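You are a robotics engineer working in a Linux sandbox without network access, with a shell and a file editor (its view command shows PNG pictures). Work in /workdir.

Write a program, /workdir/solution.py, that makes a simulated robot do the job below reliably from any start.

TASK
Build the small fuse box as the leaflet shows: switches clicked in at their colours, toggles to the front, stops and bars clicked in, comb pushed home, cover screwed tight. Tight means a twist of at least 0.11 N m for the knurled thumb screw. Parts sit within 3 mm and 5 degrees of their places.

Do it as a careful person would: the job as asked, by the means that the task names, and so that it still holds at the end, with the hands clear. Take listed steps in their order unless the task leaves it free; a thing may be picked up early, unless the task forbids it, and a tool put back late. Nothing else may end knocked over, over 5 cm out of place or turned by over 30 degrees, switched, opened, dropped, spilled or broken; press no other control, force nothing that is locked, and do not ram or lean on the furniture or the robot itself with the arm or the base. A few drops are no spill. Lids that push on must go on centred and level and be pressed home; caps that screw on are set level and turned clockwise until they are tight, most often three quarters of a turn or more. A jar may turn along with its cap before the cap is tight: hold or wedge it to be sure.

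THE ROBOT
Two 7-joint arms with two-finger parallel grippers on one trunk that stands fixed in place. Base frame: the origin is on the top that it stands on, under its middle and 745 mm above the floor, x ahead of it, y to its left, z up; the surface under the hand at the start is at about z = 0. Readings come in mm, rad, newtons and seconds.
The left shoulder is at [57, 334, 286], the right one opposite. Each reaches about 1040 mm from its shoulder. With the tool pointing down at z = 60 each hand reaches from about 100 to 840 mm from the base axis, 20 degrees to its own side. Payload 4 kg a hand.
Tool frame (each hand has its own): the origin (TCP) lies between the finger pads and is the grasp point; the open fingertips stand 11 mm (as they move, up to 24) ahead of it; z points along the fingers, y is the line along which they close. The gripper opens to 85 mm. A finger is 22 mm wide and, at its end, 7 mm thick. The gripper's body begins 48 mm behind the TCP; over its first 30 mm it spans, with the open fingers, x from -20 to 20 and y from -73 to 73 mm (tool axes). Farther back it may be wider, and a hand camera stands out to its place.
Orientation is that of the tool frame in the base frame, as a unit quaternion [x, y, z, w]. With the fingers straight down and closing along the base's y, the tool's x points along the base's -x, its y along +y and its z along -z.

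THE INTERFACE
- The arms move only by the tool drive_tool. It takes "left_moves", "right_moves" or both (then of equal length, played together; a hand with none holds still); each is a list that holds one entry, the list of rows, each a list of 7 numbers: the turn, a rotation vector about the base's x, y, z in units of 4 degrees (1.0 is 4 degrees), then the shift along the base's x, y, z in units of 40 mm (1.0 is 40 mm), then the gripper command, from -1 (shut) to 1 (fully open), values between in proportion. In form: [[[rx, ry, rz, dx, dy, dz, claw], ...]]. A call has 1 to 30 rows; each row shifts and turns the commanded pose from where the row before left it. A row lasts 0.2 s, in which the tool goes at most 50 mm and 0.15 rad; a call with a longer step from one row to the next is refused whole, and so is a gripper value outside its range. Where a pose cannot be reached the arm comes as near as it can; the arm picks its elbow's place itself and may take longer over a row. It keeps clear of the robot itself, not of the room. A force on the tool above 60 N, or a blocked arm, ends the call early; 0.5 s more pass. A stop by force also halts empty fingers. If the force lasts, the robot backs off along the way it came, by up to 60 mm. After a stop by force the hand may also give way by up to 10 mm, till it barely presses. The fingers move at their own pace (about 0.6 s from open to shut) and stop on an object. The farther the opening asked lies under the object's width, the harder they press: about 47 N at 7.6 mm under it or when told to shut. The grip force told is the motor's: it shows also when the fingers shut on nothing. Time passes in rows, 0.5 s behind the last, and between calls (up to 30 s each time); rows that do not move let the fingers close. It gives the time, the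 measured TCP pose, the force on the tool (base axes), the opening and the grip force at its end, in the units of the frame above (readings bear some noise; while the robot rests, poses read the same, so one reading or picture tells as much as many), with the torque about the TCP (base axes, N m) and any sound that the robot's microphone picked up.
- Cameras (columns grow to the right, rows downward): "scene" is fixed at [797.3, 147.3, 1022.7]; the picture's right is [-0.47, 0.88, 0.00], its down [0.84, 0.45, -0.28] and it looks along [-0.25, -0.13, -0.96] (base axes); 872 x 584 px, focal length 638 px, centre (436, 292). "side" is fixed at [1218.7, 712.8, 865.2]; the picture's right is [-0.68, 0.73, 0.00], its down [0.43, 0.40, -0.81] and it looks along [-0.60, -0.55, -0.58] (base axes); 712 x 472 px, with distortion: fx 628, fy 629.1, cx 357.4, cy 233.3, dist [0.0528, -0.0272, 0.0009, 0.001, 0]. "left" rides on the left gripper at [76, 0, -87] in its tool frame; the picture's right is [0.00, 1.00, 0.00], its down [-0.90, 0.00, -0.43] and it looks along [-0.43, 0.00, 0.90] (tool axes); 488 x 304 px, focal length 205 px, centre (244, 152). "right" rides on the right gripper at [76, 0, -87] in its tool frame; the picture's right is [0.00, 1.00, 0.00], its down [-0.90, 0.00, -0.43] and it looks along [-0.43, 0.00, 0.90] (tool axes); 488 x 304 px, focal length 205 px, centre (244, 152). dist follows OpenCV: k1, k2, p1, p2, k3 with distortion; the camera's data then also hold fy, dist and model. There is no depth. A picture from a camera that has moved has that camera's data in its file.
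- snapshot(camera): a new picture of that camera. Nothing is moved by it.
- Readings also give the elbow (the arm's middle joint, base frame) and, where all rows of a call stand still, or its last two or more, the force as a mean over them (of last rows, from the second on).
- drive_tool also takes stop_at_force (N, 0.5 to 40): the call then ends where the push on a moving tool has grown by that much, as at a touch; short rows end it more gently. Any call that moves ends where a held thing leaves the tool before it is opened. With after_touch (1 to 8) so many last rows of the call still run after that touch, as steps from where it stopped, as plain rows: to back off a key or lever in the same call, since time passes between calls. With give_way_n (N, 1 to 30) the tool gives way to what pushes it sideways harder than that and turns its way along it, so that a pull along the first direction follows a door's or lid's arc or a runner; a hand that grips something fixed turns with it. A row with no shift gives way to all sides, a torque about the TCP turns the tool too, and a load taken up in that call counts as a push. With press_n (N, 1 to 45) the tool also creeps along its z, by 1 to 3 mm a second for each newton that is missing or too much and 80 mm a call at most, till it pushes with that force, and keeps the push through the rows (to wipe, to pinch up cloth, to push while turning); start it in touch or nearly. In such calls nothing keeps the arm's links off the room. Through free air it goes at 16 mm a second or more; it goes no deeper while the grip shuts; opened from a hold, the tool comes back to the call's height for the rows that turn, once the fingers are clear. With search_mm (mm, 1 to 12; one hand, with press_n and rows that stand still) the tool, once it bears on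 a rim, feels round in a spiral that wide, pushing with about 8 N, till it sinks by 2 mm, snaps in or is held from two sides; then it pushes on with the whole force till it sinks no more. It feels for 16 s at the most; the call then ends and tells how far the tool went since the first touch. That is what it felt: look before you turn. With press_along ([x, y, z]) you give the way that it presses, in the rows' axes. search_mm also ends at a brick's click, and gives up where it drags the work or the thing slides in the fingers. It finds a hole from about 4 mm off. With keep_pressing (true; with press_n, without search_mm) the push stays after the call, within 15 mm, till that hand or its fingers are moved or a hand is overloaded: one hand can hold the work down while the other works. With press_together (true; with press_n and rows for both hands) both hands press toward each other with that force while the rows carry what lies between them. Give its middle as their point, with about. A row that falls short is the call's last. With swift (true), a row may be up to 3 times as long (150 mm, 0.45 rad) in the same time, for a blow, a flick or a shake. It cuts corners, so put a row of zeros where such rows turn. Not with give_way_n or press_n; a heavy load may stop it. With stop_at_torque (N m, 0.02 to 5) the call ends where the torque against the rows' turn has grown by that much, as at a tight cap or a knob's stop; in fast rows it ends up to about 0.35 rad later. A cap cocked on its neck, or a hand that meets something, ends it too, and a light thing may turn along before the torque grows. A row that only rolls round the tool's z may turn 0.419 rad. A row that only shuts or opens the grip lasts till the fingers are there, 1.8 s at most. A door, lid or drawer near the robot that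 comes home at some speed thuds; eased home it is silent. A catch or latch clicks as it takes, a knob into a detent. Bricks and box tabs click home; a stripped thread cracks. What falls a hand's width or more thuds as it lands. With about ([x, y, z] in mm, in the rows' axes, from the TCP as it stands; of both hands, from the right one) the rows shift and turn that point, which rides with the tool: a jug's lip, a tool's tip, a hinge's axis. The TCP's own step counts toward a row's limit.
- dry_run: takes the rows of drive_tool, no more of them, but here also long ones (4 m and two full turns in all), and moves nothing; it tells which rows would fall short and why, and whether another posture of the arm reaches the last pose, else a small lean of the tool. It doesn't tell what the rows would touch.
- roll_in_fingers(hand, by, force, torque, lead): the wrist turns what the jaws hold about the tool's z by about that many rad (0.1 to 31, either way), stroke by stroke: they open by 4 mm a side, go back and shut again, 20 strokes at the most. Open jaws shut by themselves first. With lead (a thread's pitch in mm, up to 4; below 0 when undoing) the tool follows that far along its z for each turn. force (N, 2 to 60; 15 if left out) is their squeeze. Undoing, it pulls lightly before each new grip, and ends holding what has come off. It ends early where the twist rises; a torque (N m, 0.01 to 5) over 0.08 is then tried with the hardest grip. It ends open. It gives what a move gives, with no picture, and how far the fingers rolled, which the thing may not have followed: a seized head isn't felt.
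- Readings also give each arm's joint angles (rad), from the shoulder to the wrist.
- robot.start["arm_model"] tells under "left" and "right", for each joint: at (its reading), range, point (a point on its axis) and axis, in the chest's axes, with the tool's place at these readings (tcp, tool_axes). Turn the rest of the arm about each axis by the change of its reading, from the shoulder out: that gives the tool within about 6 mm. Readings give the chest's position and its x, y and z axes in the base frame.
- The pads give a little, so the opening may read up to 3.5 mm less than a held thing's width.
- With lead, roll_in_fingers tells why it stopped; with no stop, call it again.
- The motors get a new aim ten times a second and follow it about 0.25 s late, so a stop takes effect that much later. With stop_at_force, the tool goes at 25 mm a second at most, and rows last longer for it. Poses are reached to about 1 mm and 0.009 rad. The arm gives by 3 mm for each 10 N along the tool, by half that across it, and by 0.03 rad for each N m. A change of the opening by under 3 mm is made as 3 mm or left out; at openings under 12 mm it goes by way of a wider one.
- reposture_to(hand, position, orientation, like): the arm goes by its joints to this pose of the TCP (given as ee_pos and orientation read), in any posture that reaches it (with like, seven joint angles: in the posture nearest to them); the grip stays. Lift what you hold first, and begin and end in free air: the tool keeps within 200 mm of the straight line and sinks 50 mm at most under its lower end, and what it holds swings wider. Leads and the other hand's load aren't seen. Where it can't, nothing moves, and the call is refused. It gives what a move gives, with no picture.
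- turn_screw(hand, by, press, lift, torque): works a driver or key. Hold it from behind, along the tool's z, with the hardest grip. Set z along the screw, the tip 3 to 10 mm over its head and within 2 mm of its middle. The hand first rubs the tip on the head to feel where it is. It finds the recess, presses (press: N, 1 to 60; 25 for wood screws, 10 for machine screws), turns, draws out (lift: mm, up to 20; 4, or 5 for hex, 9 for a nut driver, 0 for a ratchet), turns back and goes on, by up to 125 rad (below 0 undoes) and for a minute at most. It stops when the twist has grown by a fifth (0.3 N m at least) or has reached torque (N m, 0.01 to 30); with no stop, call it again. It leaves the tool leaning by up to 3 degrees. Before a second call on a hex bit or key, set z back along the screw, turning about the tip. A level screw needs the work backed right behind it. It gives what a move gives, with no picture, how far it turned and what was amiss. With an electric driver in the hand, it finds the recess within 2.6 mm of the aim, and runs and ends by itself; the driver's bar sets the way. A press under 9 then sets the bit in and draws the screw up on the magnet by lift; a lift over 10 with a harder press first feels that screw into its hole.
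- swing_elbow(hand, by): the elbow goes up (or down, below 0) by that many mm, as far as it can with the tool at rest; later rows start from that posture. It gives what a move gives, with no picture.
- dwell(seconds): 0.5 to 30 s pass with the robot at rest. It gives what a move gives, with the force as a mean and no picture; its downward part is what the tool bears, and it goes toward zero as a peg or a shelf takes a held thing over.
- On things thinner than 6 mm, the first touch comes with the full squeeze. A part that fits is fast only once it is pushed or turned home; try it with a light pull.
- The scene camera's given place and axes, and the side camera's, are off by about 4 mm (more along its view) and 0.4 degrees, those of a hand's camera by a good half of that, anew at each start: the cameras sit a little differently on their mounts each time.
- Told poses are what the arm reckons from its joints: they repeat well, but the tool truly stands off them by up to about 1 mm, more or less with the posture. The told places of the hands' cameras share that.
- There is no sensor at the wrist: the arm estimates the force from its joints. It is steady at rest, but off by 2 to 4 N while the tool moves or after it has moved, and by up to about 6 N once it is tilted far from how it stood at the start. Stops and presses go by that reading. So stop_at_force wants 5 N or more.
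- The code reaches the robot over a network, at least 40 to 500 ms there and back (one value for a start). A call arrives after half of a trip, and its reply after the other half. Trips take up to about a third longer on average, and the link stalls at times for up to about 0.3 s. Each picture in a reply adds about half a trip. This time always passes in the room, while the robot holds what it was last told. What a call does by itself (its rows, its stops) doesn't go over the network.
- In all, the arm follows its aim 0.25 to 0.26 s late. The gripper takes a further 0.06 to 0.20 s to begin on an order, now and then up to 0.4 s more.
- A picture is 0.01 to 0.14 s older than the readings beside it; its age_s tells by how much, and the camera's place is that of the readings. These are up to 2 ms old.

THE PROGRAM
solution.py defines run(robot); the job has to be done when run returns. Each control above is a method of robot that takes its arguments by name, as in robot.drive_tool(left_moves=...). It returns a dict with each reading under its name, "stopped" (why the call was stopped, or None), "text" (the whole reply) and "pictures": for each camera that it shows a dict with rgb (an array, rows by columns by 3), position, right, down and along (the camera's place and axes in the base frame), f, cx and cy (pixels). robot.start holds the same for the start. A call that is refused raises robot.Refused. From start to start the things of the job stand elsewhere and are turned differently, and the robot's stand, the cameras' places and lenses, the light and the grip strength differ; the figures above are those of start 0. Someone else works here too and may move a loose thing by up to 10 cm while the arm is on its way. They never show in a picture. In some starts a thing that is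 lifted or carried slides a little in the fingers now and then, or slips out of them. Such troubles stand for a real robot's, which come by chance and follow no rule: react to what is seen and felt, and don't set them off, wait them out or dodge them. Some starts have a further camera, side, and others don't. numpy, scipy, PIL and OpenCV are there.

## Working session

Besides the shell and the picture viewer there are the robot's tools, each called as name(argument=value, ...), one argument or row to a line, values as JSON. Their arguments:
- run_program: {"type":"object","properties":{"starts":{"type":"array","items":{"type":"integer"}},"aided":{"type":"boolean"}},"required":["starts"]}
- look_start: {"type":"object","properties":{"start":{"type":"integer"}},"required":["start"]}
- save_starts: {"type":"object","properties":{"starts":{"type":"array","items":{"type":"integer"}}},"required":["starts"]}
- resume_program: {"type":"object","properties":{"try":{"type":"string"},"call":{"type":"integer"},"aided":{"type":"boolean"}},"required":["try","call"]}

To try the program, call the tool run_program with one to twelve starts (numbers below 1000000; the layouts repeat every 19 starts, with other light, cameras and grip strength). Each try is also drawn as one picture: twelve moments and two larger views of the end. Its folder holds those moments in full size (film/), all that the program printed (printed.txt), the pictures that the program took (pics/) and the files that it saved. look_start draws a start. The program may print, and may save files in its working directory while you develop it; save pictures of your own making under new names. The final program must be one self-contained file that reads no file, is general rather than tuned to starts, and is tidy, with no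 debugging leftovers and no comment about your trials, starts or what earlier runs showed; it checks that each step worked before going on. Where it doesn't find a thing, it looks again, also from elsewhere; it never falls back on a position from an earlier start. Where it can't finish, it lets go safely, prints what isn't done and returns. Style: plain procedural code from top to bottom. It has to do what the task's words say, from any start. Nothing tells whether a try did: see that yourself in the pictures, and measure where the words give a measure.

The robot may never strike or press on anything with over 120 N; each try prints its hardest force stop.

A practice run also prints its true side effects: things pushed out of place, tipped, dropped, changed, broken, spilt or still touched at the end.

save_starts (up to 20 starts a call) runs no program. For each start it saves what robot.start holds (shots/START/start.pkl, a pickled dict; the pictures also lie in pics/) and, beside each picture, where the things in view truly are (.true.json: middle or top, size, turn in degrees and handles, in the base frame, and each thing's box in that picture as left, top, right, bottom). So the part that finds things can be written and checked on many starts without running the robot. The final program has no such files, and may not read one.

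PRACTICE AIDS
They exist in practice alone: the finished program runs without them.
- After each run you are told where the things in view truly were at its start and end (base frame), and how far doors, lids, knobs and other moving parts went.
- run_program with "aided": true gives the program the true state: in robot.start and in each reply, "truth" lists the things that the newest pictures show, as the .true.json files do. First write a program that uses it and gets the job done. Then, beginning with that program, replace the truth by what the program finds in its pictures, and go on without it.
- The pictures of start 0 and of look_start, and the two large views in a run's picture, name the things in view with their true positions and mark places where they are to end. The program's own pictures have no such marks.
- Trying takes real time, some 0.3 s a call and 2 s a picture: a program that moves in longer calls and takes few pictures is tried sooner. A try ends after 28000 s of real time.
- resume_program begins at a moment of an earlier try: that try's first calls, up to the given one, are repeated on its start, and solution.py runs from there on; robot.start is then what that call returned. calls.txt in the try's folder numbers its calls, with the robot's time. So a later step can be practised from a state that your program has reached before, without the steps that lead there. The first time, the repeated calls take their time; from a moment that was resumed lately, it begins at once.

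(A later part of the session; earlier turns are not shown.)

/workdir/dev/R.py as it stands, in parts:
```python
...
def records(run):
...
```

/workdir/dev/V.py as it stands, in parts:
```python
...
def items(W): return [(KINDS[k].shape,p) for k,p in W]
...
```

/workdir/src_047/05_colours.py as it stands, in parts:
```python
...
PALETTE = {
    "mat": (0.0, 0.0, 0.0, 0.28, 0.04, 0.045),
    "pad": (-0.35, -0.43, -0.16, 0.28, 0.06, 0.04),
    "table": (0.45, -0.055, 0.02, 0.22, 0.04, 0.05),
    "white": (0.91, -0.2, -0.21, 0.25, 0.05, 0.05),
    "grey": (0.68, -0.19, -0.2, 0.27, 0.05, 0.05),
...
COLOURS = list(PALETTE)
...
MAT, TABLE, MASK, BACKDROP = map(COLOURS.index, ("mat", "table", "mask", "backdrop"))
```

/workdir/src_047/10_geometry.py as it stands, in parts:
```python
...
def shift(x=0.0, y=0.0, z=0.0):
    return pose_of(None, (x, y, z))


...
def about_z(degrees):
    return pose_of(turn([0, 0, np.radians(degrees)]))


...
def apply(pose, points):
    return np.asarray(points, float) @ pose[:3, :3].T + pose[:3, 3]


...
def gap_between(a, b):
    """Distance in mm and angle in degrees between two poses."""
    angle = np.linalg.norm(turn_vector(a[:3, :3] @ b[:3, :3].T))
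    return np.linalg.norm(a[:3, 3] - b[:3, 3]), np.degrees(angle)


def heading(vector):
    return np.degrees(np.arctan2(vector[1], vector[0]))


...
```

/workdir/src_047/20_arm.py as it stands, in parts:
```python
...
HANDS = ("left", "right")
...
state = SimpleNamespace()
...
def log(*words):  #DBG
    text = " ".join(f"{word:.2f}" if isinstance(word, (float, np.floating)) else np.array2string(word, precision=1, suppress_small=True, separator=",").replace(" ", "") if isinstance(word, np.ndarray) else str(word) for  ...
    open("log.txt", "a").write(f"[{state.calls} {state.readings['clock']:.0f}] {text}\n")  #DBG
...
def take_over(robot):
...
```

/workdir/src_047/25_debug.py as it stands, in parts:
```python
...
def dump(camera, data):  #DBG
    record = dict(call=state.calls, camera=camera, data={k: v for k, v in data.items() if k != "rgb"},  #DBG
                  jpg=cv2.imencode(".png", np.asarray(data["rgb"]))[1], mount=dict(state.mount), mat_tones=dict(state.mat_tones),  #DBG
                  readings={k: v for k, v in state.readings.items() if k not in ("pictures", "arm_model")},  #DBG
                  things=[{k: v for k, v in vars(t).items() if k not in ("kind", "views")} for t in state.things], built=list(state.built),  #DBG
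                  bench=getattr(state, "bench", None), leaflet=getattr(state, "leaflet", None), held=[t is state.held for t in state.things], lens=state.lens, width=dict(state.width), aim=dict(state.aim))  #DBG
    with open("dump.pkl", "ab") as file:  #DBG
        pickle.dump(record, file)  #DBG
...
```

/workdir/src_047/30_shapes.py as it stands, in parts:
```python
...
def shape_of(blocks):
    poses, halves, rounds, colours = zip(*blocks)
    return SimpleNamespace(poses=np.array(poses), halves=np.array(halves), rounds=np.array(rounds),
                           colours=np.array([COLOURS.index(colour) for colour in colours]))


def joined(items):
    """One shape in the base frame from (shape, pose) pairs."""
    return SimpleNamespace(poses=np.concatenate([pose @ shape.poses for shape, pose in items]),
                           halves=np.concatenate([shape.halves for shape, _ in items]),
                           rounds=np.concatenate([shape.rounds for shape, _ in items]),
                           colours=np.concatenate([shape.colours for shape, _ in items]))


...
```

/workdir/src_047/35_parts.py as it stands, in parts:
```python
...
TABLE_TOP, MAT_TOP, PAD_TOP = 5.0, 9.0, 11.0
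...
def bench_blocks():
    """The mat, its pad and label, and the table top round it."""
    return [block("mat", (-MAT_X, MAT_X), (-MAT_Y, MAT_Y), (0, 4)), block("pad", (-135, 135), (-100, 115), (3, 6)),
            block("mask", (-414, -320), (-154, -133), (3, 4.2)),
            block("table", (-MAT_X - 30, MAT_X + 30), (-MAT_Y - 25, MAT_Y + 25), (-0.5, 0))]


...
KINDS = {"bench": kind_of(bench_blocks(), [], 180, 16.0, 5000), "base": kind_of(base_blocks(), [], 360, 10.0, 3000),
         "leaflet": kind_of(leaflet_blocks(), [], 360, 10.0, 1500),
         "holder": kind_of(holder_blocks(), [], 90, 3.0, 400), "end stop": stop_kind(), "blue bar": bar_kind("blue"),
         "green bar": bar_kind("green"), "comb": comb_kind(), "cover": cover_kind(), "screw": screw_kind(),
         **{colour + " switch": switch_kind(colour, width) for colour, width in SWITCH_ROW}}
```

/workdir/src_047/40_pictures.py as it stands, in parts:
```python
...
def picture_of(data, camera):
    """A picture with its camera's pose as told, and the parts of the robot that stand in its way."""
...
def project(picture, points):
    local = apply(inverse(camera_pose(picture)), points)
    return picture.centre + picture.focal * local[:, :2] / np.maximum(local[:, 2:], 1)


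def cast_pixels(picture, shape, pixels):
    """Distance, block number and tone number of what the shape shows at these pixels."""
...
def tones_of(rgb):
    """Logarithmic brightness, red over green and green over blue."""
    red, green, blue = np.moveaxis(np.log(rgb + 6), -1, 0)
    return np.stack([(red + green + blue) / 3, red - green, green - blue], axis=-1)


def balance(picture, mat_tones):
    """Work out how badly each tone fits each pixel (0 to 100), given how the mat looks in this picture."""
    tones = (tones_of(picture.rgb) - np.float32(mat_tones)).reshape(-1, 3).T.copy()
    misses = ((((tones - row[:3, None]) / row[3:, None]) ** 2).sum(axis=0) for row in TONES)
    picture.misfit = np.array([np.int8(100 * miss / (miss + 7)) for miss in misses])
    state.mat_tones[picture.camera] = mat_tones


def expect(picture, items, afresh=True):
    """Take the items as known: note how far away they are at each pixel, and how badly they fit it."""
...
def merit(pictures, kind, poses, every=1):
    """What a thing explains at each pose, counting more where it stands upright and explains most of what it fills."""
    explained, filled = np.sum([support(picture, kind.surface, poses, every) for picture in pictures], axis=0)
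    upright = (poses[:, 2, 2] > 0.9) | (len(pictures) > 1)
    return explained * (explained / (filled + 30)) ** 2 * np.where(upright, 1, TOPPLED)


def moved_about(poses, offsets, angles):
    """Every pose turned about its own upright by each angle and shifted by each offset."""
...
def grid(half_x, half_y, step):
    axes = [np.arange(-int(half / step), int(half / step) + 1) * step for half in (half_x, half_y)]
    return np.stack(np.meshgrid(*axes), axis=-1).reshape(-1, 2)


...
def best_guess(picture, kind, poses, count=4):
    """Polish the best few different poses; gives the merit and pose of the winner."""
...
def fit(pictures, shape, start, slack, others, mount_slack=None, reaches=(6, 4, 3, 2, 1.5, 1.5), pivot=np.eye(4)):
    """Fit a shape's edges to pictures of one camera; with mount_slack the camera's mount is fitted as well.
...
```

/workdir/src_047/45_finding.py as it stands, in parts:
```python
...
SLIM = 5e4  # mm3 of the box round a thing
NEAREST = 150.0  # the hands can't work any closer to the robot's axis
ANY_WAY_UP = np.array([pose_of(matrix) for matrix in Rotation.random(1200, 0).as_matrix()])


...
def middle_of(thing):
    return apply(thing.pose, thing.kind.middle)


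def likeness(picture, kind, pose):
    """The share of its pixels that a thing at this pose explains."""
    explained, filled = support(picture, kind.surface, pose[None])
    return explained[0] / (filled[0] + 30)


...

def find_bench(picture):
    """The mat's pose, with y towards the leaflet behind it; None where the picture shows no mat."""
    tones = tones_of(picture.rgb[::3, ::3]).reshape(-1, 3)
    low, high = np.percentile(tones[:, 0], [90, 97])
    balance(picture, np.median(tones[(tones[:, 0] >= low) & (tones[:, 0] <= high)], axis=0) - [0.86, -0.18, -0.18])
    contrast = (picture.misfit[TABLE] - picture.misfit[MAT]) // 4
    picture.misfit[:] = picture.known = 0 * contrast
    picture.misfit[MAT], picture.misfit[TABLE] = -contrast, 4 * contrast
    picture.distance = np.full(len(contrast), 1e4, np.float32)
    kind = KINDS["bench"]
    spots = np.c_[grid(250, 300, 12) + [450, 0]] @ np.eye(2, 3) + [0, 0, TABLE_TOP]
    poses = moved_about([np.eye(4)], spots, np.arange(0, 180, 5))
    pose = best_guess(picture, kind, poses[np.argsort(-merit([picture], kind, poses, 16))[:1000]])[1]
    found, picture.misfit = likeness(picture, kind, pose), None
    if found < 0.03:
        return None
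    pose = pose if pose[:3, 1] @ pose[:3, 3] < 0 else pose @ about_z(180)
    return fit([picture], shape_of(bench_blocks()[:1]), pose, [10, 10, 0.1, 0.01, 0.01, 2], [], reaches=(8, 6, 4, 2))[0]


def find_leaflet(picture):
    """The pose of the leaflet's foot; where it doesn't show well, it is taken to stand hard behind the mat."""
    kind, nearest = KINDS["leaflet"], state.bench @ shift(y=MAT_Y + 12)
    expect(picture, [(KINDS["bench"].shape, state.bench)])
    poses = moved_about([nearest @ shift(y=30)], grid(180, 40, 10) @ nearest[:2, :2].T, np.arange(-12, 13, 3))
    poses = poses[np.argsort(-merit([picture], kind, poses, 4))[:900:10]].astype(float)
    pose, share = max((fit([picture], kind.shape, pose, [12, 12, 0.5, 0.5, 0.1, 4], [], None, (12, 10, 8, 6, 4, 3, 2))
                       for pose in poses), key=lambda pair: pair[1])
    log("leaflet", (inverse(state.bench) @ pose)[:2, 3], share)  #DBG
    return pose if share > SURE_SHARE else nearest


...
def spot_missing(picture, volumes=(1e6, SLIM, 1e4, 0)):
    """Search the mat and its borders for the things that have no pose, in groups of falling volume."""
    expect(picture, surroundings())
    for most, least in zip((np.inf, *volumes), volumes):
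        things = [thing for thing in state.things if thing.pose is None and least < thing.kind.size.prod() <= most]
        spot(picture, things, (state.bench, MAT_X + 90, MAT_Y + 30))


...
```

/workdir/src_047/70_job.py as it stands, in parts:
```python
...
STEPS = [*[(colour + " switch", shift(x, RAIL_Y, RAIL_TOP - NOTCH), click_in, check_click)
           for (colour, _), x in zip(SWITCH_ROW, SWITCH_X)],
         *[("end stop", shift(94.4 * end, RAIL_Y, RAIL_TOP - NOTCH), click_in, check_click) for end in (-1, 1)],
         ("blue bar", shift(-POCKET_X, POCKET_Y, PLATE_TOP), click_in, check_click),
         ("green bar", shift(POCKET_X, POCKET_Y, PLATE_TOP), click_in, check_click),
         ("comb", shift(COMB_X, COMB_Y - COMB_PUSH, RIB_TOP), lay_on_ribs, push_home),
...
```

View /workdir/pics/v.png

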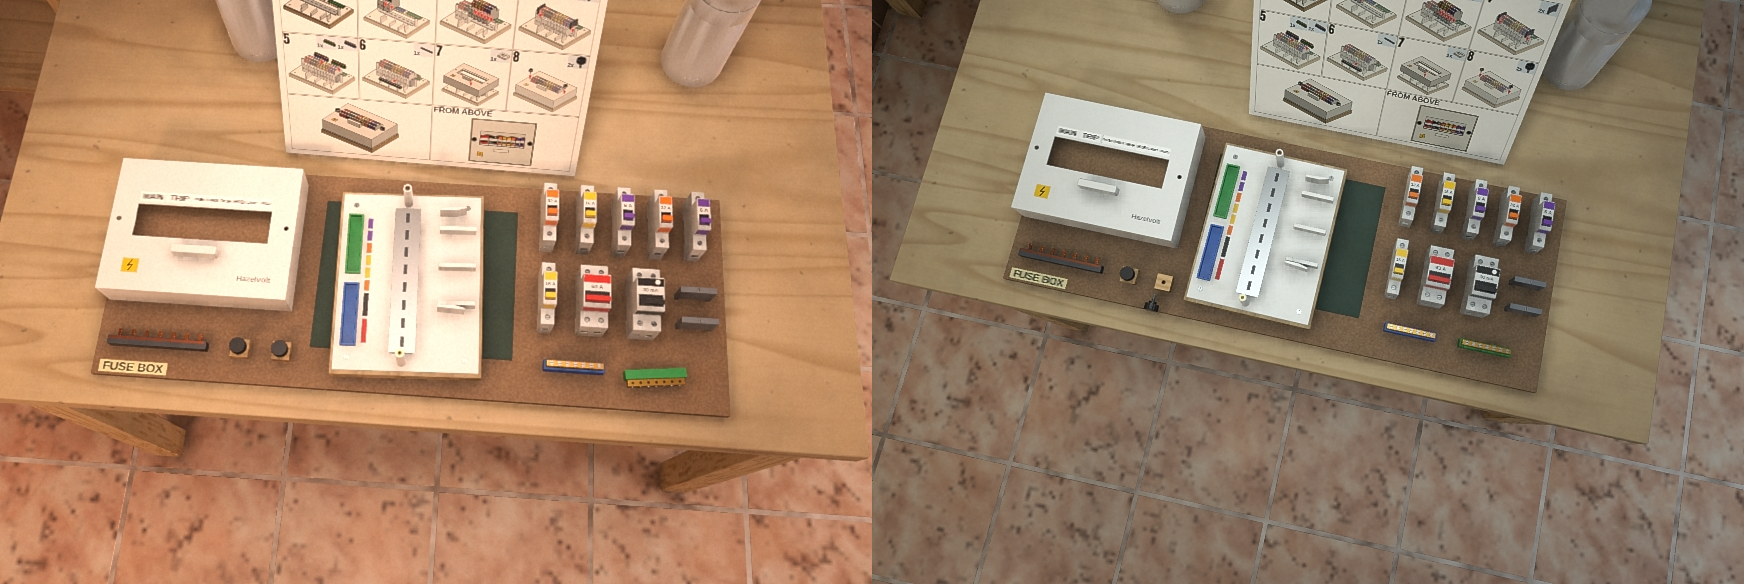

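save_starts(
  starts=[1000,1001,1002,1003,1004,1005,1006,1007,1008,1009,1010,1011,1012,1013,1014,1015,1016,1017,1018,1019],
)

```text
shots/1000: start.pkl, pics/000_scene.true.json, pics/000_right.true.json, pics/000_left.true.json, pics/000_side.true.json
shots/1001: start.pkl, pics/000_scene.true.json, pics/000_right.true.json, pics/000_left.true.json, pics/000_side.true.json
shots/1002: start.pkl, pics/000_scene.true.json, pics/000_right.true.json, pics/000_left.true.json, pics/000_side.true.json
shots/1003: start.pkl, pics/000_scene.true.json, pics/000_right.true.json, pics/000_left.true.json, pics/000_side.true.json
shots/1004: start.pkl, pics/000_scene.true.json, pics/000_right.true.json, pics/000_left.true.json, pics/000_side.true.json
shots/1005: start.pkl, pics/000_scene.true.json, pics/000_right.true.json, pics/000_left.true.json, pics/000_side.true.json
shots/1006: start.pkl, pics/000_scene.true.json, pics/000_right.true.json, pics/000_left.true.json, pics/000_side.true.json
shots/1007: start.pkl, pics/000_scene.true.json, pics/000_right.true.json, pics/000_left.true.json, pics/000_side.true.json
shots/1008: start.pkl, pics/000_scene.true.json, pics/000_right.true.json, pics/000_left.true.json, pics/000_side.true.json
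shots/1009: start.pkl, pics/000_scene.true.json, pics/000_right.true.json, pics/000_left.true.json, pics/000_side.true.json
shots/1010: start.pkl, pics/000_scene.true.json, pics/000_right.true.json, pics/000_left.true.json, pics/000_side.true.json
shots/1011: start.pkl, pics/000_scene.true.json, pics/000_right.true.json, pics/000_left.true.json, pics/000_side.true.json
shots/1012: start.pkl, pics/000_scene.true.json, pics/000_right.true.json, pics/000_left.true.json, pics/000_side.true.json
shots/1013: start.pkl, pics/000_scene.true.json, pics/000_right.true.json, pics/000_left.true.json, pics/000_side.true.json
shots/1014: start.pkl, pics/000_scene.true.json, pics/000_right.true.json, pics/000_left.true.json, pics/000_side.true.json
shots/1015: start.pkl, pics/000_scene.true.json, pics/000_right.true.json, pics/000_left.true.json, pics/000_side.true.json
shots/1016: start.pkl, pics/000_scene.true.json, pics/000_right.true.json, pics/000_left.true.json, pics/000_side.true.json
shots/1017: start.pkl, pics/000_scene.true.json, pics/000_right.true.json, pics/000_left.true.json, pics/000_side.true.json
shots/1018: start.pkl, pics/000_scene.true.json, pics/000_right.true.json, pics/000_left.true.json, pics/000_side.true.json
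shots/1019: start.pkl, pics/000_scene.true.json, pics/000_right.true.json, pics/000_left.true.json, pics/000_side.true.json
```

```bash
cd /workdir/dev && cat t18.py; cat > t53.py <<'E'
from R import *
import L
for d in sorted(glob.glob('/workdir/runs/047_*')):
    recs=records(d) if not d.endswith('115') else None
    if recs is None:
        r=pickle.load(open(d+'/dump.pkl','rb'));rgb=cv2.imdecode(r['jpg'],1).astype(np.float32);mat=np.median(tones_of(rgb[380:395,220:300]).reshape(-1,3),axis=0)
    else:
        r=recs[0];rgb=cv2.imdecode(r['jpg'],1).astype(np.float32);mat=recs[-1]['mat_tones']['scene']
    t=tones_of(rgb[::3,::3]).reshape(-1,3);lo,hi=np.percentile(t[:,0],[90,97]);w=np.median(t[(t[:,0]>=lo)&(t[:,0]<=hi)],axis=0)
    print(d[-3:],'mat',mat,'white-mat',w-mat,'sat',(rgb.max(axis=2)>250).mean().round(3),np.median(rgb[::3,::3].reshape(-1,3)[(t[:,0]>=lo)&(t[:,0]<=hi)],axis=0))
E
python t53.py
```

```text
# plans from every rest of every small kind, at a few places
from V import *
def log(*a): pass
import L; L.log=log
rng=np.random.default_rng(1)
for d in DATA:
    s=num(d)
    if str(s) not in sys.argv: continue
    reset(s);W,B,T=truth(s);mk();state.held=None
    state.lens=state.cam_in_tool
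    p=pic(sorted(glob.glob(d+f'/pics/*_scene.png'))[1])
    state.bench=find_bench(p);spot_missing(p)
    for k,(name,seat,*_) in enumerate(STEPS):
        th=[t for t in state.things if t.name==name][0]
        if k in eval(os.environ.get('K','(8,10,12,14,15)')):
          own=th.pose
          for r,rest in enumerate([None]+th.kind.rests[1:]):
            if rest is None and own is None: continue
            g=grounds_for(th);cand=[q for q in free_poses(th.kind,g) if rest is not None and q[2,:3]@rest[2,:3]>.9]
            th.pose=own if rest is None else cand[rng.integers(len(cand))]
            out=[f'{s} {name} rest{r} {middle_of(th)[:2].round()}'];t=time.process_time()
            for leg in range(5):
                cost,hand,grip=choose_grip(th,seat)
                if cost==np.inf: out.append('INF');break
                lean=np.degrees(np.arccos(-(th.pose@grip.pose)[2,2]*.99999))
                state.held,th.grip,th.hold,p0,th.pose=th,grip,inverse(grip.pose),th.pose,None
                way=choose_seat(hand,seat)
                q=state.base.pose@way if way is not None else None
                if way is None: th.origin=p0;q=choose_rest(hand,seat)[0]
                out.append(f'{hand[0]}{cost:.1f} {lean:.0f}>{np.degrees(np.arccos(-(q@grip.pose)[2,2]*.99999)):.0f}'+('!' if way is not None else str(q[2,:3].round().astype(int)).replace(' ','')))
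                state.held=None;th.pose=q
                if way is not None: break
            print(' '.join(out),f'{time.process_time()-t:.0f}s',flush=True)
        state.base.kind=built_kind(state.base.kind.blocks+[(seat@p,*r) for p,*r in th.kind.blocks]);state.things=[x for x in state.things if x is not th]
114 mat [4.42 0.18 0.24] white-mat [ 0.86 -0.18 -0.19] sat 0.001 [194. 194. 182.]
115 mat [4.96 0.3  0.36] white-mat [ 0.51 -0.23 -0.22] sat 0.138 [255. 237. 207.]
116 mat [4.37 0.29 0.28] white-mat [ 0.9  -0.19 -0.2 ] sat 0.001 [210. 189. 173.]
117 mat [4.45 0.18 0.22] white-mat [ 0.85 -0.18 -0.19] sat 0.001 [196. 197. 189.]
118 mat [4.49 0.23 0.27] white-mat [ 0.86 -0.19 -0.18] sat 0.004 [215. 207. 191.]
119 mat [4.49 0.23 0.26] white-mat [ 0.75 -0.22 -0.22] sat 0.0 [187. 184. 176.]
120 mat [4.7  0.23 0.29] white-mat [ 0.75 -0.21 -0.21] sat 0.041 [237. 231. 213.]
121 mat [4.41 0.22 0.24] white-mat [ 0.74 -0.19 -0.19] sat 0.0 [175. 168. 160.]
122 mat [4.31 0.23 0.25] white-mat [ 0.88 -0.19 -0.19] sat 0.0 [183. 176. 165.]
123 mat [4.45 0.31 0.27] white-mat [ 0.79 -0.2  -0.2 ] sat 0.001 [203. 182. 170.]
124 mat [4.51 0.19 0.21] white-mat [ 0.87 -0.19 -0.2 ] sat 0.001 [212. 211. 208.]
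125 mat [4.41 0.24 0.25] white-mat [ 0.92 -0.19 -0.19] sat 0.001 [211. 200. 191.]
```

save_starts(
  starts=[1020,1021,1022,1023,1024,1025,1026,1027,1028,1029,1030,1031,1032,1033,1034,1035,1036,1037,1038,1039],
)

```text
shots/1020: start.pkl, pics/000_scene.true.json, pics/000_right.true.json, pics/000_left.true.json, pics/000_side.true.json
shots/1021: start.pkl, pics/000_scene.true.json, pics/000_right.true.json, pics/000_left.true.json, pics/000_side.true.json
shots/1022: start.pkl, pics/000_scene.true.json, pics/000_right.true.json, pics/000_left.true.json, pics/000_side.true.json
shots/1023: start.pkl, pics/000_scene.true.json, pics/000_right.true.json, pics/000_left.true.json, pics/000_side.true.json
shots/1024: start.pkl, pics/000_scene.true.json, pics/000_right.true.json, pics/000_left.true.json, pics/000_side.true.json
shots/1025: start.pkl, pics/000_scene.true.json, pics/000_right.true.json, pics/000_left.true.json, pics/000_side.true.json
shots/1026: start.pkl, pics/000_scene.true.json, pics/000_right.true.json, pics/000_left.true.json, pics/000_side.true.json
shots/1027: start.pkl, pics/000_scene.true.json, pics/000_right.true.json, pics/000_left.true.json, pics/000_side.true.json
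shots/1028: start.pkl, pics/000_scene.true.json, pics/000_right.true.json, pics/000_left.true.json, pics/000_side.true.json
shots/1029: start.pkl, pics/000_scene.true.json, pics/000_right.true.json, pics/000_left.true.json, pics/000_side.true.json
shots/1030: start.pkl, pics/000_scene.true.json, pics/000_right.true.json, pics/000_left.true.json, pics/000_side.true.json
shots/1031: start.pkl, pics/000_scene.true.json, pics/000_right.true.json, pics/000_left.true.json, pics/000_side.true.json
shots/1032: start.pkl, pics/000_scene.true.json, pics/000_right.true.json, pics/000_left.true.json, pics/000_side.true.json
shots/1033: start.pkl, pics/000_scene.true.json, pics/000_right.true.json, pics/000_left.true.json, pics/000_side.true.json
shots/1034: start.pkl, pics/000_scene.true.json, pics/000_right.true.json, pics/000_left.true.json, pics/000_side.true.json
shots/1035: start.pkl, pics/000_scene.true.json, pics/000_right.true.json, pics/000_left.true.json, pics/000_side.true.json
shots/1036: start.pkl, pics/000_scene.true.json, pics/000_right.true.json, pics/000_left.true.json, pics/000_side.true.json
shots/1037: start.pkl, pics/000_scene.true.json, pics/000_right.true.json, pics/000_left.true.json, pics/000_side.true.json
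shots/1038: start.pkl, pics/000_scene.true.json, pics/000_right.true.json, pics/000_left.true.json, pics/000_side.true.json
shots/1039: start.pkl, pics/000_scene.true.json, pics/000_right.true.json, pics/000_left.true.json, pics/000_side.true.json
```

save_starts(
  starts=[1040,1041,1042,1043,1044,1045,1046,1047,1048,1049,1050,1051,1052,1053,1054,1055,1056,1057,1058,1059],
)

```text
shots/1040: start.pkl, pics/000_scene.true.json, pics/000_right.true.json, pics/000_left.true.json, pics/000_side.true.json
shots/1041: start.pkl, pics/000_scene.true.json, pics/000_right.true.json, pics/000_left.true.json, pics/000_side.true.json
shots/1042: start.pkl, pics/000_scene.true.json, pics/000_right.true.json, pics/000_left.true.json, pics/000_side.true.json
shots/1043: start.pkl, pics/000_scene.true.json, pics/000_right.true.json, pics/000_left.true.json, pics/000_side.true.json
shots/1044: start.pkl, pics/000_scene.true.json, pics/000_right.true.json, pics/000_left.true.json, pics/000_side.true.json
shots/1045: start.pkl, pics/000_scene.true.json, pics/000_right.true.json, pics/000_left.true.json, pics/000_side.true.json
shots/1046: start.pkl, pics/000_scene.true.json, pics/000_right.true.json, pics/000_left.true.json, pics/000_side.true.json
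shots/1047: start.pkl, pics/000_scene.true.json, pics/000_right.true.json, pics/000_left.true.json, pics/000_side.true.json
shots/1048: start.pkl, pics/000_scene.true.json, pics/000_right.true.json, pics/000_left.true.json, pics/000_side.true.json
shots/1049: start.pkl, pics/000_scene.true.json, pics/000_right.true.json, pics/000_left.true.json, pics/000_side.true.json
shots/1050: start.pkl, pics/000_scene.true.json, pics/000_right.true.json, pics/000_left.true.json, pics/000_side.true.json
shots/1051: start.pkl, pics/000_scene.true.json, pics/000_right.true.json, pics/000_left.true.json, pics/000_side.true.json
shots/1052: start.pkl, pics/000_scene.true.json, pics/000_right.true.json, pics/000_left.true.json, pics/000_side.true.json
shots/1053: start.pkl, pics/000_scene.true.json, pics/000_right.true.json, pics/000_left.true.json, pics/000_side.true.json
shots/1054: start.pkl, pics/000_scene.true.json, pics/000_right.true.json, pics/000_left.true.json, pics/000_side.true.json
shots/1055: start.pkl, pics/000_scene.true.json, pics/000_right.true.json, pics/000_left.true.json, pics/000_side.true.json
shots/1056: start.pkl, pics/000_scene.true.json, pics/000_right.true.json, pics/000_left.true.json, pics/000_side.true.json
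shots/1057: start.pkl, pics/000_scene.true.json, pics/000_right.true.json, pics/000_left.true.json, pics/000_side.true.json
shots/1058: start.pkl, pics/000_scene.true.json, pics/000_right.true.json, pics/000_left.true.json, pics/000_side.true.json
shots/1059: start.pkl, pics/000_scene.true.json, pics/000_right.true.json, pics/000_left.true.json, pics/000_side.true.json
```

save_starts(
  starts=[1060,1061,1062,1063,1064,1065,1066,1067,1068,1069,1070,1071,1072,1073,1074,1075,1076,1077,1078,115],
)

```text
shots/1060: start.pkl, pics/000_scene.true.json, pics/000_right.true.json, pics/000_left.true.json, pics/000_side.true.json
shots/1061: start.pkl, pics/000_scene.true.json, pics/000_right.true.json, pics/000_left.true.json, pics/000_side.true.json
shots/1062: start.pkl, pics/000_scene.true.json, pics/000_right.true.json, pics/000_left.true.json, pics/000_side.true.json
shots/1063: start.pkl, pics/000_scene.true.json, pics/000_right.true.json, pics/000_left.true.json, pics/000_side.true.json
shots/1064: start.pkl, pics/000_scene.true.json, pics/000_right.true.json, pics/000_left.true.json, pics/000_side.true.json
shots/1065: start.pkl, pics/000_scene.true.json, pics/000_right.true.json, pics/000_left.true.json, pics/000_side.true.json
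shots/1066: start.pkl, pics/000_scene.true.json, pics/000_right.true.json, pics/000_left.true.json, pics/000_side.true.json
shots/1067: start.pkl, pics/000_scene.true.json, pics/000_right.true.json, pics/000_left.true.json, pics/000_side.true.json
shots/1068: start.pkl, pics/000_scene.true.json, pics/000_right.true.json, pics/000_left.true.json, pics/000_side.true.json
shots/1069: start.pkl, pics/000_scene.true.json, pics/000_right.true.json, pics/000_left.true.json, pics/000_side.true.json
shots/1070: start.pkl, pics/000_scene.true.json, pics/000_right.true.json, pics/000_left.true.json, pics/000_side.true.json
shots/1071: start.pkl, pics/000_scene.true.json, pics/000_right.true.json, pics/000_left.true.json, pics/000_side.true.json
shots/1072: start.pkl, pics/000_scene.true.json, pics/000_right.true.json, pics/000_left.true.json, pics/000_side.true.json
shots/1073: start.pkl, pics/000_scene.true.json, pics/000_right.true.json, pics/000_left.true.json, pics/000_side.true.json
shots/1074: start.pkl, pics/000_scene.true.json, pics/000_right.true.json, pics/000_left.true.json, pics/000_side.true.json
shots/1075: start.pkl, pics/000_scene.true.json, pics/000_right.true.json, pics/000_left.true.json, pics/000_side.true.json
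shots/1076: start.pkl, pics/000_scene.true.json, pics/000_right.true.json, pics/000_left.true.json, pics/000_side.true.json
shots/1077: start.pkl, pics/000_scene.true.json, pics/000_right.true.json, pics/000_left.true.json, pics/000_side.true.json
shots/1078: start.pkl, pics/000_scene.true.json, pics/000_right.true.json, pics/000_left.true.json, pics/000_side.true.json
shots/115: start.pkl, pics/000_scene.true.json, pics/000_right.true.json, pics/000_left.true.json, pics/000_side.true.json
```

```bash
cd /workdir/dev && python - <<'E'
import json
t=json.load(open('/workdir/shots/1000/pics/000_scene.true.json'));print(type(t), (t if isinstance(t,list) else t.get('things',t))[:2] if isinstance(t,list) else list(t))
E
cat > t54.py <<'E'
# exposure of all shots
from R import *
rows=[]
for d in sorted(glob.glob('/workdir/shots/*'),key=lambda d:int(d.split('/')[-1])):
    st=pickle.load(open(d+'/start.pkl','rb'));row=[int(d.split('/')[-1])]
    for c in ('scene','left','right'):
        rgb=np.asarray(st['pictures'][c]['rgb'],np.float32);t=tones_of(rgb[::3,::3]).reshape(-1,3)
        row+=[np.median(t[:,0]),(rgb.max(axis=2)>250).mean(),np.median(t[:,1]),np.median(t[:,2])]
    rows.append(row)
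rows=np.array(rows);np.save('expo.npy',rows)
for k,c in enumerate(('scene','left','right')):
    print(c,np.percentile(rows[:,1+4*k:5+4*k],[0,5,25,50,75,95,100],axis=0).T)
    print('  most saturated',[(int(r[0]),round(r[2+4*k],2)) for r in rows[np.argsort(-rows[:,2+4*k])[:8]]])
    print('  darkest',[(int(r[0]),round(r[1+4*k],2)) for r in rows[np.argsort(rows[:,1+4*k])[:5]]])
E
python t54.py | sed 's/np.float64//g'
```

```text
<class 'dict'> ['time_s', 'things']
scene [[4.42 4.67 4.74 4.79 4.85 4.96 5.1 ]
 [0.   0.   0.   0.   0.02 0.07 0.16]
 [0.08 0.13 0.16 0.19 0.2  0.25 0.31]
 [0.08 0.11 0.16 0.18 0.22 0.27 0.32]]
  most saturated [(1010, (0.16)), (115, (0.11)), (7, (0.1)), (33, (0.09)), (15, (0.08)), (1069, (0.07)), (1064, (0.07)), (1032, (0.07))]
  darkest [(35, (4.42)), (1033, (4.62)), (1007, (4.63)), (11, (4.64)), (1039, (4.65))]
left [[4.2  4.5  4.65 4.74 4.81 4.94 5.23]
 [0.   0.   0.   0.   0.01 0.05 0.3 ]
 [0.01 0.08 0.14 0.16 0.18 0.2  0.25]
 [0.07 0.1  0.13 0.15 0.19 0.23 0.26]]
  most saturated [(1064, (0.3)), (1034, (0.21)), (1000, (0.11)), (1036, (0.06)), (1038, (0.06)), (1075, (0.06)), (7, (0.05)), (1013, (0.05))]
  darkest [(38, (4.2)), (1047, (4.43)), (32, (4.45)), (1019, (4.47)), (1007, (4.48))]
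right [[4.32 4.44 4.57 4.66 4.76 4.89 5.01]
 [0.   0.   0.   0.   0.01 0.1  0.19]
 [0.03 0.09 0.13 0.15 0.17 0.21 0.26]
 [0.04 0.09 0.13 0.15 0.18 0.23 0.27]]
  most saturated [(1059, (0.19)), (1077, (0.17)), (13, (0.13)), (36, (0.12)), (1021, (0.12)), (14, (0.11)), (33, (0.1)), (1076, (0.09))]
  darkest [(38, (4.32)), (1033, (4.33)), (1007, (4.37)), (1055, (4.39)), (1044, (4.42))]
```

```bash
cd /workdir/dev && cat > t55.py <<'E'
from R import *
import L,re
benches={}
for d in sorted(glob.glob('/workdir/runs/0[2-4]*_start*'))[::-1]:
    s=int(d.split('start')[-1])%19
    if s in benches or not os.path.exists(d+'/dump.pkl'): continue
    with open(d+'/dump.pkl','rb') as f:
        try:
            for i in range(9): r=pickle.load(f)
        except EOFError: continue
    if r.get('bench') is not None: benches[s]=r['bench']
print(sorted(benches));pickle.dump(benches,open('benches.pkl','wb'))
for s,b in sorted(benches.items()): print(s,b[:3,3].round(),round(heading(b[:3,0])),end='; ')
E
python t55.py; python - <<'E'
import json
t=json.load(open('/workdir/shots/1000/pics/000_scene.true.json'));print(t['things'][:2])
E
```

```text
[0, 1, 2, 3, 4, 5, 6, 7, 8, 9, 10, 11, 12, 13, 15, 16, 18]
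0 [451. -58.   5.] 90; 1 [452. -61.   5.] 90; 2 [502.  -6.   5.] 135; 3 [490.  -7.   5.] 45; 4 [ 451. -108.    5.] 90; 5 [490.  -6.   5.] 45; 6 [491.  -7.   5.] 45; 7 [488.  -7.   5.] 45; 8 [452.  40.   5.] 90; 9 [490.  -6.   5.] 45; 10 [486.  -3.   5.] 45; 11 [453.  -9.   5.] 90; 12 [490.  -6.   5.] 45; 13 [451. -61.   5.] 90; 15 [451. -60.   5.] 90; 16 [450.  41.   5.] 90; 18 [488.  -7.   5.] 45; [{'name': 'fuse box base', 'centre': [451.0, -5.0, 46.0], 'size': [260.0, 198.0, 69.0], 'yaw': 131.0, 'tilt': 0, 'foot_top_z': [11.0, 80.0], 'box': [323, 131, 486, 311]}, {'name': 'busbar comb', 'centre': [325.0, -318.0, 16.0], 'size': [132.0, 23.0, 14.0], 'yaw': 45.0, 'tilt': 0, 'foot_top_z': [9.0, 23.0], 'box': [168, 229, 246, 261]}]
```

```bash
cd /workdir/dev && cat > S.py <<'E'
"""saved starts, offline"""
from R import *
import L
BENCH=pickle.load(open('/workdir/dev/benches.pkl','rb'))
SHOTS=sorted(int(d.split('/')[-1]) for d in glob.glob('/workdir/shots/*'))
NAMES={'fuse box base':'base','busbar comb':'comb','fuse box cover':'cover','main switch':'red switch','earth trip':'dark switch','orange breaker':'orange switch','yellow breaker':'yellow switch','purple breaker':'purple switch','rail end stop':'end stop','neutral bar':'blue bar','earth bar':'green bar','knurled thumb screw':'screw'}
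def begin(s):
    st=pickle.load(open(f'/workdir/shots/{s}/start.pkl','rb'));take_over(SimpleNamespace(start=st))
    state.mount, state.mat_tones, state.leads = {camera: np.eye(4) for camera in ("scene", *HANDS)}, {}, []
    state.things = [SimpleNamespace(name=name, kind=KINDS[name], pose=None, clarity=0.0, last=None, former=[], views=[],failed=[], fast=False) for name in ["base", *[step[0] for step in STEPS], "holder", "holder"]]
    state.base=state.things[0];return st
def truths(s,cam='scene'): return json.load(open(f'/workdir/shots/{s}/pics/000_{cam}.true.json'))['things']
def true_pose(t):
    k=KINDS[NAMES[t['name']]];return shift(*t['centre'])@about_z(t['yaw'])@shift(*-k.middle)
E
cat > t56.py <<'E'
from S import *
for l in (14,17):
    st=begin(l);BENCH[l]=find_bench(picture_of(st['pictures']['scene'],'scene'));print(l,BENCH[l][:3,3],heading(BENCH[l][:3,0]))
pickle.dump(BENCH,open('benches.pkl','wb'))
rows=[]
for s in SHOTS:
    st=begin(s);p=picture_of(st['pictures']['scene'],'scene')
    items=[(KINDS['bench'].shape,BENCH[s%19])]+[(KINDS[NAMES[t['name']]].shape,true_pose(t)) for t in truths(s) if t['name'] in NAMES and t['tilt']<5]
    r,c=np.mgrid[1:p.size[1]:3,1:p.size[0]:3];tone=cast_pixels(p,joined(items+p.hand),np.c_[c.ravel(),r.ravel()]);blocks=tone[1];tone=tone[2]
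    rgb=p.rgb[r.ravel(),c.ravel()];T=tones_of(rgb)
    med=lambda n:np.median(T[(tone==COLOURS.index(n))&(blocks>=0)],axis=0) if ((tone==COLOURS.index(n))&(blocks>=0)).sum()>20 else np.full(3,np.nan)
    mat=med('mat');top=np.percentile(rgb,99.5,axis=0)
    rows.append(np.r_[s,mat,med('white')-mat,med('table')-mat,med('pad')-mat,top,tones_of(top)-mat])
rows=np.array(rows);np.save('tones.npy',rows)
o=rows[np.argsort(rows[:,4])]
for r in [*o[:14],*o[20::12],o[-1]]: print(int(r[0]),'mat',r[1:4],'white',r[4:7],'table',r[7:10],'top',r[13:16].round(),r[16].round(2))
print(np.nanpercentile(rows[:,4:13],[0,5,50,95,100],axis=0))
E
python t56.py
```

```text
14 [ 454.04 -162.82    5.  ] 90.1473396096869
17 [450.46  43.12   5.  ] 90.0249597183661
28 mat [4.46 0.28 0.34] white [ 0.73 -0.22 -0.23] table [ 0.44 -0.04  0.03] top [239. 222. 210.] 0.98
34 mat [4.46 0.21 0.25] white [ 0.74 -0.2  -0.21] table [ 0.34 -0.05  0.02] top [241. 244. 243.] 1.06
18 mat [4.45 0.22 0.26] white [ 0.74 -0.21 -0.21] table [ 0.44 -0.07  0.01] top [240. 223. 216.] 1.0
1069 mat [4.64 0.24 0.28] white [ 0.76 -0.19 -0.2 ] table [ 0.4  -0.06  0.01] top [255. 255. 255.] 0.92
7 mat [4.78 0.22 0.2 ] white [ 0.77 -0.22 -0.2 ] table [ 0.39 -0.06  0.01] top [255. 255. 255.] 0.78
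1050 mat [4.33 0.27 0.3 ] white [ 0.78 -0.21 -0.22] table [ 0.38 -0.05  0.03] top [253. 246. 237.] 1.2
1019 mat [4.53 0.25 0.3 ] white [ 0.78 -0.17 -0.19] table [ 0.36 -0.04  0.03] top [246. 236. 226.] 0.96
1038 mat [4.57 0.27 0.23] white [ 0.78 -0.2  -0.2 ] table [ 0.42 -0.07  0.01] top [255. 254. 253.] 0.99
1037 mat [4.54 0.21 0.25] white [ 0.79 -0.2  -0.2 ] table [ 0.37 -0.06  0.01] top [255. 255. 255.] 1.03
33 mat [4.72 0.3  0.3 ] white [ 0.8  -0.28 -0.24] table [ 0.41 -0.06  0.01] top [255. 255. 253.] 0.84
29 mat [4.55 0.21 0.24] white [ 0.8  -0.21 -0.22] table [ 0.29 -0.05  0.02] top [231. 233. 234.] 0.93
1041 mat [4.49 0.16 0.23] white [ 0.8  -0.18 -0.19] table [ 0.38 -0.05  0.02] top [251. 255. 255.] 1.07
1046 mat [4.63 0.24 0.24] white [ 0.81 -0.21 -0.21] table [ 0.41 -0.08  0.  ] top [255. 254. 253.] 0.93
1042 mat [4.53 0.21 0.21] white [ 0.81 -0.21 -0.21] table [ 0.33 -0.07  0.02] top [234. 237. 239.] 0.96
1078 mat [4.37 0.18 0.23] white [ 0.83 -0.2  -0.21] table [ 0.41 -0.06  0.02] top [204. 212. 215.] 1.01
24 mat [4.53 0.23 0.29] white [ 0.85 -0.2  -0.21] table [ 0.4  -0.06  0.02] top [245. 238. 222.] 0.96
1064 mat [4.64 0.28 0.26] white [ 0.86 -0.22 -0.22] table [ 0.37 -0.08  0.01] top [255. 253. 250.] 0.92
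1028 mat [4.65 0.26 0.28] white [ 0.87 -0.24 -0.23] table [ 0.4  -0.07  0.01] top [255. 253. 244.] 0.9
1068 mat [4.47 0.27 0.26] white [ 0.88 -0.2  -0.2 ] table [ 0.35 -0.05  0.03] top [252. 249. 249.] 1.08
19 mat [4.45 0.26 0.28] white [ 0.89 -0.19 -0.2 ] table [ 0.38 -0.06  0.02] top [239. 229. 223.] 1.01
0 mat [4.44 0.22 0.26] white [ 0.91 -0.2  -0.21] table [ 0.41 -0.06  0.02] top [220. 217. 207.] 0.96
8 mat [4.36 0.2  0.25] white [ 0.93 -0.2  -0.21] table [ 0.43 -0.06  0.02] top [209. 209. 201.] 1.0
2 mat [4.4  0.23 0.26] white [ 0.97 -0.2  -0.21] table [ 0.39 -0.06  0.02] top [229. 224. 215.] 1.03
1074 mat [4.41 0.2  0.24] white [ 0.99 -0.2  -0.21] table [ 0.39 -0.05  0.02] top [248. 249. 249.] 1.13
[[ 0.73 -0.3  -0.24  0.25 -0.08  0.   -0.54 -0.41 -0.17]
 [ 0.78 -0.22 -0.22  0.35 -0.07  0.01 -0.44 -0.4  -0.14]
 [ 0.88 -0.2  -0.21  0.4  -0.06  0.02 -0.27 -0.37 -0.12]
 [ 0.95 -0.19 -0.19  0.44 -0.04  0.03  0.01 -0.01 -0.02]
 [ 0.99 -0.17 -0.19  0.47 -0.03  0.04  0.31  0.   -0.  ]]
```

```bash
cd /workdir/dev && cat > t57.py <<'E'
from S import *
T0={int(r[0]):r[1:4] for r in np.load('tones.npy')};print(T0[115],T0[1010])
out=[]
for s in SHOTS:
    st=begin(s);p=picture_of(st['pictures']['scene'],'scene')
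    pl=grid(250,400,8)+[450,0];px=project(p,np.c_[pl,np.full(len(pl),5)]).astype(int).clip(0,p.size-1)
    T=tones_of(p.rgb[px[:,1],px[:,0]]);warm=T[T[:,1]+T[:,2]>np.percentile(T[:,1]+T[:,2],50)]
    out.append(np.r_[T0[s]-np.median(T,axis=0),T0[s]-np.median(warm,axis=0),T0[s][0]-np.percentile(warm[:,0],25)])
print(np.percentile(out,[0,5,50,95,100],axis=0))
E
python t57.py
```

```text
[4.66 0.36 0.35] [4.66 0.22 0.27]
[[-0.53  0.04  0.   -0.34 -0.01 -0.03 -0.06]
 [-0.47  0.06  0.02 -0.3  -0.   -0.02 -0.02]
 [-0.3   0.08  0.07 -0.15  0.01 -0.01  0.04]
 [-0.18  0.12  0.12 -0.06  0.03  0.01  0.11]
 [-0.14  0.15  0.14 -0.01  0.05  0.01  0.2 ]]
```

```bash
cd /workdir/dev && python - <<'E'
p='../src/45_finding.py';s=open(p).read()
a=s.index('def find_bench');b=s.index('def find_leaflet')
s=s[:a]+'''def likely_bench(picture, mat_tones):
    """Where the mat would best stand out from the table if it looked like this: how clearly, and its pose."""
    balance(picture, mat_tones)
    kind, contrast = KINDS["bench"], (picture.misfit[TABLE] - picture.misfit[MAT]) // 4
    picture.misfit[:] = picture.known = 0 * contrast
    picture.misfit[MAT], picture.misfit[TABLE] = -contrast, 4 * contrast
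    picture.distance = np.full(len(contrast), 1e4, np.float32)
    poses = moved_about([AHEAD], grid(250, 300, 12), np.arange(0, 180, 5))
    pose = best_guess(picture, kind, poses[np.argsort(-merit([picture], kind, poses, 16))[:1000]])[1]
    found, picture.misfit = likeness(picture, kind, pose), None
    return found, pose


def find_bench(picture):
    """The mat's pose, with y towards the leaflet behind it; None where the picture shows no mat.

    Of what lies ahead, mat and table are the warmer half, and the mat is the darker of the two.
    """
    pixels = project(picture, apply(AHEAD, grid(250, 400, 8) @ np.eye(2, 3))).astype(int).clip(0, picture.size - 1)
    tones = tones_of(picture.rgb[pixels[:, 1], pixels[:, 0]])
    warm = tones[tones[:, 1:].sum(axis=1) >= np.median(tones[:, 1:].sum(axis=1))]
    darker = np.r_[np.percentile(warm[:, 0], 25), np.median(warm[:, 1:], axis=0)]
    found, pose = max((likely_bench(picture, darker + [more, 0.01, -0.01]) for more in (-0.08, 0.16, 0.04)),
                      key=lambda pair: pair[0])
    log("bench", pose[:3, 3], heading(pose[:3, 0]), found)  #DBG
    if found < 0.02:
        return None
    pose = pose if pose[:3, 1] @ pose[:3, 3] < 0 else pose @ about_z(180)
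    return fit([picture], shape_of(bench_blocks()[:1]), pose, [10, 10, 0.1, 0.01, 0.01, 2], [], reaches=(8, 6, 4, 2))[0]


'''+s[b:]
s=s.replace('''NEAREST = 150.0  # the hands can't work any closer to the robot's axis
''','''NEAREST = 150.0  # the hands can't work any closer to the robot's axis
AHEAD = shift(450, 0, TABLE_TOP)  # the middle of where they can
''')
open(p,'w').write(s)
p='../src/40_pictures.py';s=open(p).read()
s=s.replace('''    """Work out how badly each tone fits each pixel (0 to 100), given how the mat looks in this picture."""
    tones = (tones_of(picture.rgb) - np.float32(mat_tones)).reshape(-1, 3).T.copy()
''','''    """Work out how badly each tone fits each pixel (0 to 100), given how the mat looks in this picture.

    A colour channel that is overexposed is taken to be as bright as it would be on something white.
    """
    white = np.float32(np.exp(np.cumsum([0, *-(mat_tones + PALETTE["white"][:3])[1:]])))
    rgb = np.where(picture.rgb > 250, (picture.rgb / white).max(axis=2, keepdims=True) * white, picture.rgb)
    tones = (tones_of(rgb) - np.float32(mat_tones)).reshape(-1, 3).T.copy()
''')
open(p,'w').write(s)
E
cat > t58.py <<'E'
# first survey on saved starts: t58.py PART PARTS GAIN_R,G,B [starts]
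from S import *
LOG=[];L.log=lambda *a:LOG.append(a)
part,parts=int(sys.argv[1]),int(sys.argv[2]);gain=np.array(eval(sys.argv[3]));only=len(sys.argv)>4 and sys.argv[4]=='bench'
for s in ([int(a) for a in sys.argv[4+only:]] or SHOTS)[part::parts]:
    st=begin(s);d=dict(st['pictures']['scene']);d['rgb']=np.minimum(d['rgb']*gain,255).round();p=picture_of(d,'scene');LOG.clear();t0=time.process_time()
    state.bench=find_bench(p);found=LOG[0][-1]
    if state.bench is None: print(s,'NO BENCH',found,flush=True);continue
    e=gap_between(state.bench,BENCH[s%19]);out=[f'{s} found {found:.3f} off {e[0]:.0f} {e[1]:.1f}','BADBENCH'*int(e[0]>20 or e[1]>2)]
    if not only:
        state.leaflet=find_leaflet(p);out.append(f'leaf {LOG[-1][-1]:.2f}');spot_missing(p)
        left=[t for t in state.things if t.pose is not None and t.name!='holder']
        for t in truths(s):
            n=NAMES.get(t['name'])
            if not n: continue
            k=KINDS[n];px=project(p,apply(true_pose(t),k.outline[::5]));hid=np.mean(cast_pixels(p,joined(p.hand),px)[1]>=0);vis=np.mean(((px>0)&(px<p.size)).all(axis=1))
            c=[o for o in left if o.name==n and np.linalg.norm((middle_of(o)-t['centre'])[:2])<20]
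            if c:
                o=c[0];left=[x for x in left if x is not o];dy=(heading(o.pose[:3,0])-t['yaw']+k.period/2)%k.period-k.period/2
                if n!='screw' and hid<0.1 and ((o.pose[2,2]>.9)!=(t['tilt']<20) or (t['tilt']<20 and abs(dy)>12)): out.append(f'TURNED:{n}')
            elif hid<0.1 and vis>0.95: out.append(f'MISSED:{n}')
        for o in left:
            if o.name!='screw' and np.mean(cast_pixels(p,joined(p.hand),project(p,apply(o.pose,o.kind.outline[::5])))[1]>=0)<0.1: out.append(f'FALSE:{o.name}{middle_of(o)[:2].round()}')
    print(*out,f'{time.process_time()-t0:.0f}s',flush=True)
E
(python t58.py 0 2 1,1,1 bench > /tmp/a.txt 2>&1 & python t58.py 1 2 1,1,1 bench > /tmp/b.txt 2>&1; wait); cat /tmp/a.txt /tmp/b.txt | grep -E "NO|BAD|rror|line"; cat /tmp/a.txt /tmp/b.txt | sort -k3 -n | sed -n '1,5p;60p;$p'
```

```text
1068 found 0.058 off 7 0.2  1s
29 found 0.062 off 11 0.2  1s
1008 found 0.063 off 6 0.2  1s
1062 found 0.063 off 6 0.1  1s
1014 found 0.064 off 6 0.1  1s
9 found 0.080 off 0 0.1  1s
1031 found 0.095 off 3 0.2  1s
```

```bash
cd /workdir/dev && for g in 1.4,1.22,1.0 1.05,1.2,1.4 0.5,0.5,0.55; do (python t58.py 0 4 $g bench > /tmp/a.txt 2>&1 & python t58.py 1 4 $g bench > /tmp/b.txt 2>&1; wait); echo $g; cat /tmp/a.txt /tmp/b.txt | grep -E "NO|BAD|rror|line"; cat /tmp/a.txt /tmp/b.txt | sort -k3 -n | sed -n '1,2p'; done; nohup python t58.py 0 2 1,1,1 > /tmp/s0.txt 2>&1 & nohup python t58.py 1 2 1,1,1 > /tmp/s1.txt 2>&1 & sleep 1
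```

```text
1.4,1.22,1.0
1049 found 0.073 off 23 0.1 BADBENCH 1s
1068 found 0.057 off 7 0.2  1s
29 found 0.062 off 11 0.2  2s
1.05,1.2,1.4
1049 found 0.075 off 29 0.1 BADBENCH 1s
1008 found 0.058 off 6 0.2  1s
1068 found 0.060 off 7 0.2  1s
0.5,0.5,0.55
1068 found 0.051 off 13 0.2  1s
29 found 0.058 off 11 0.2  1s
```

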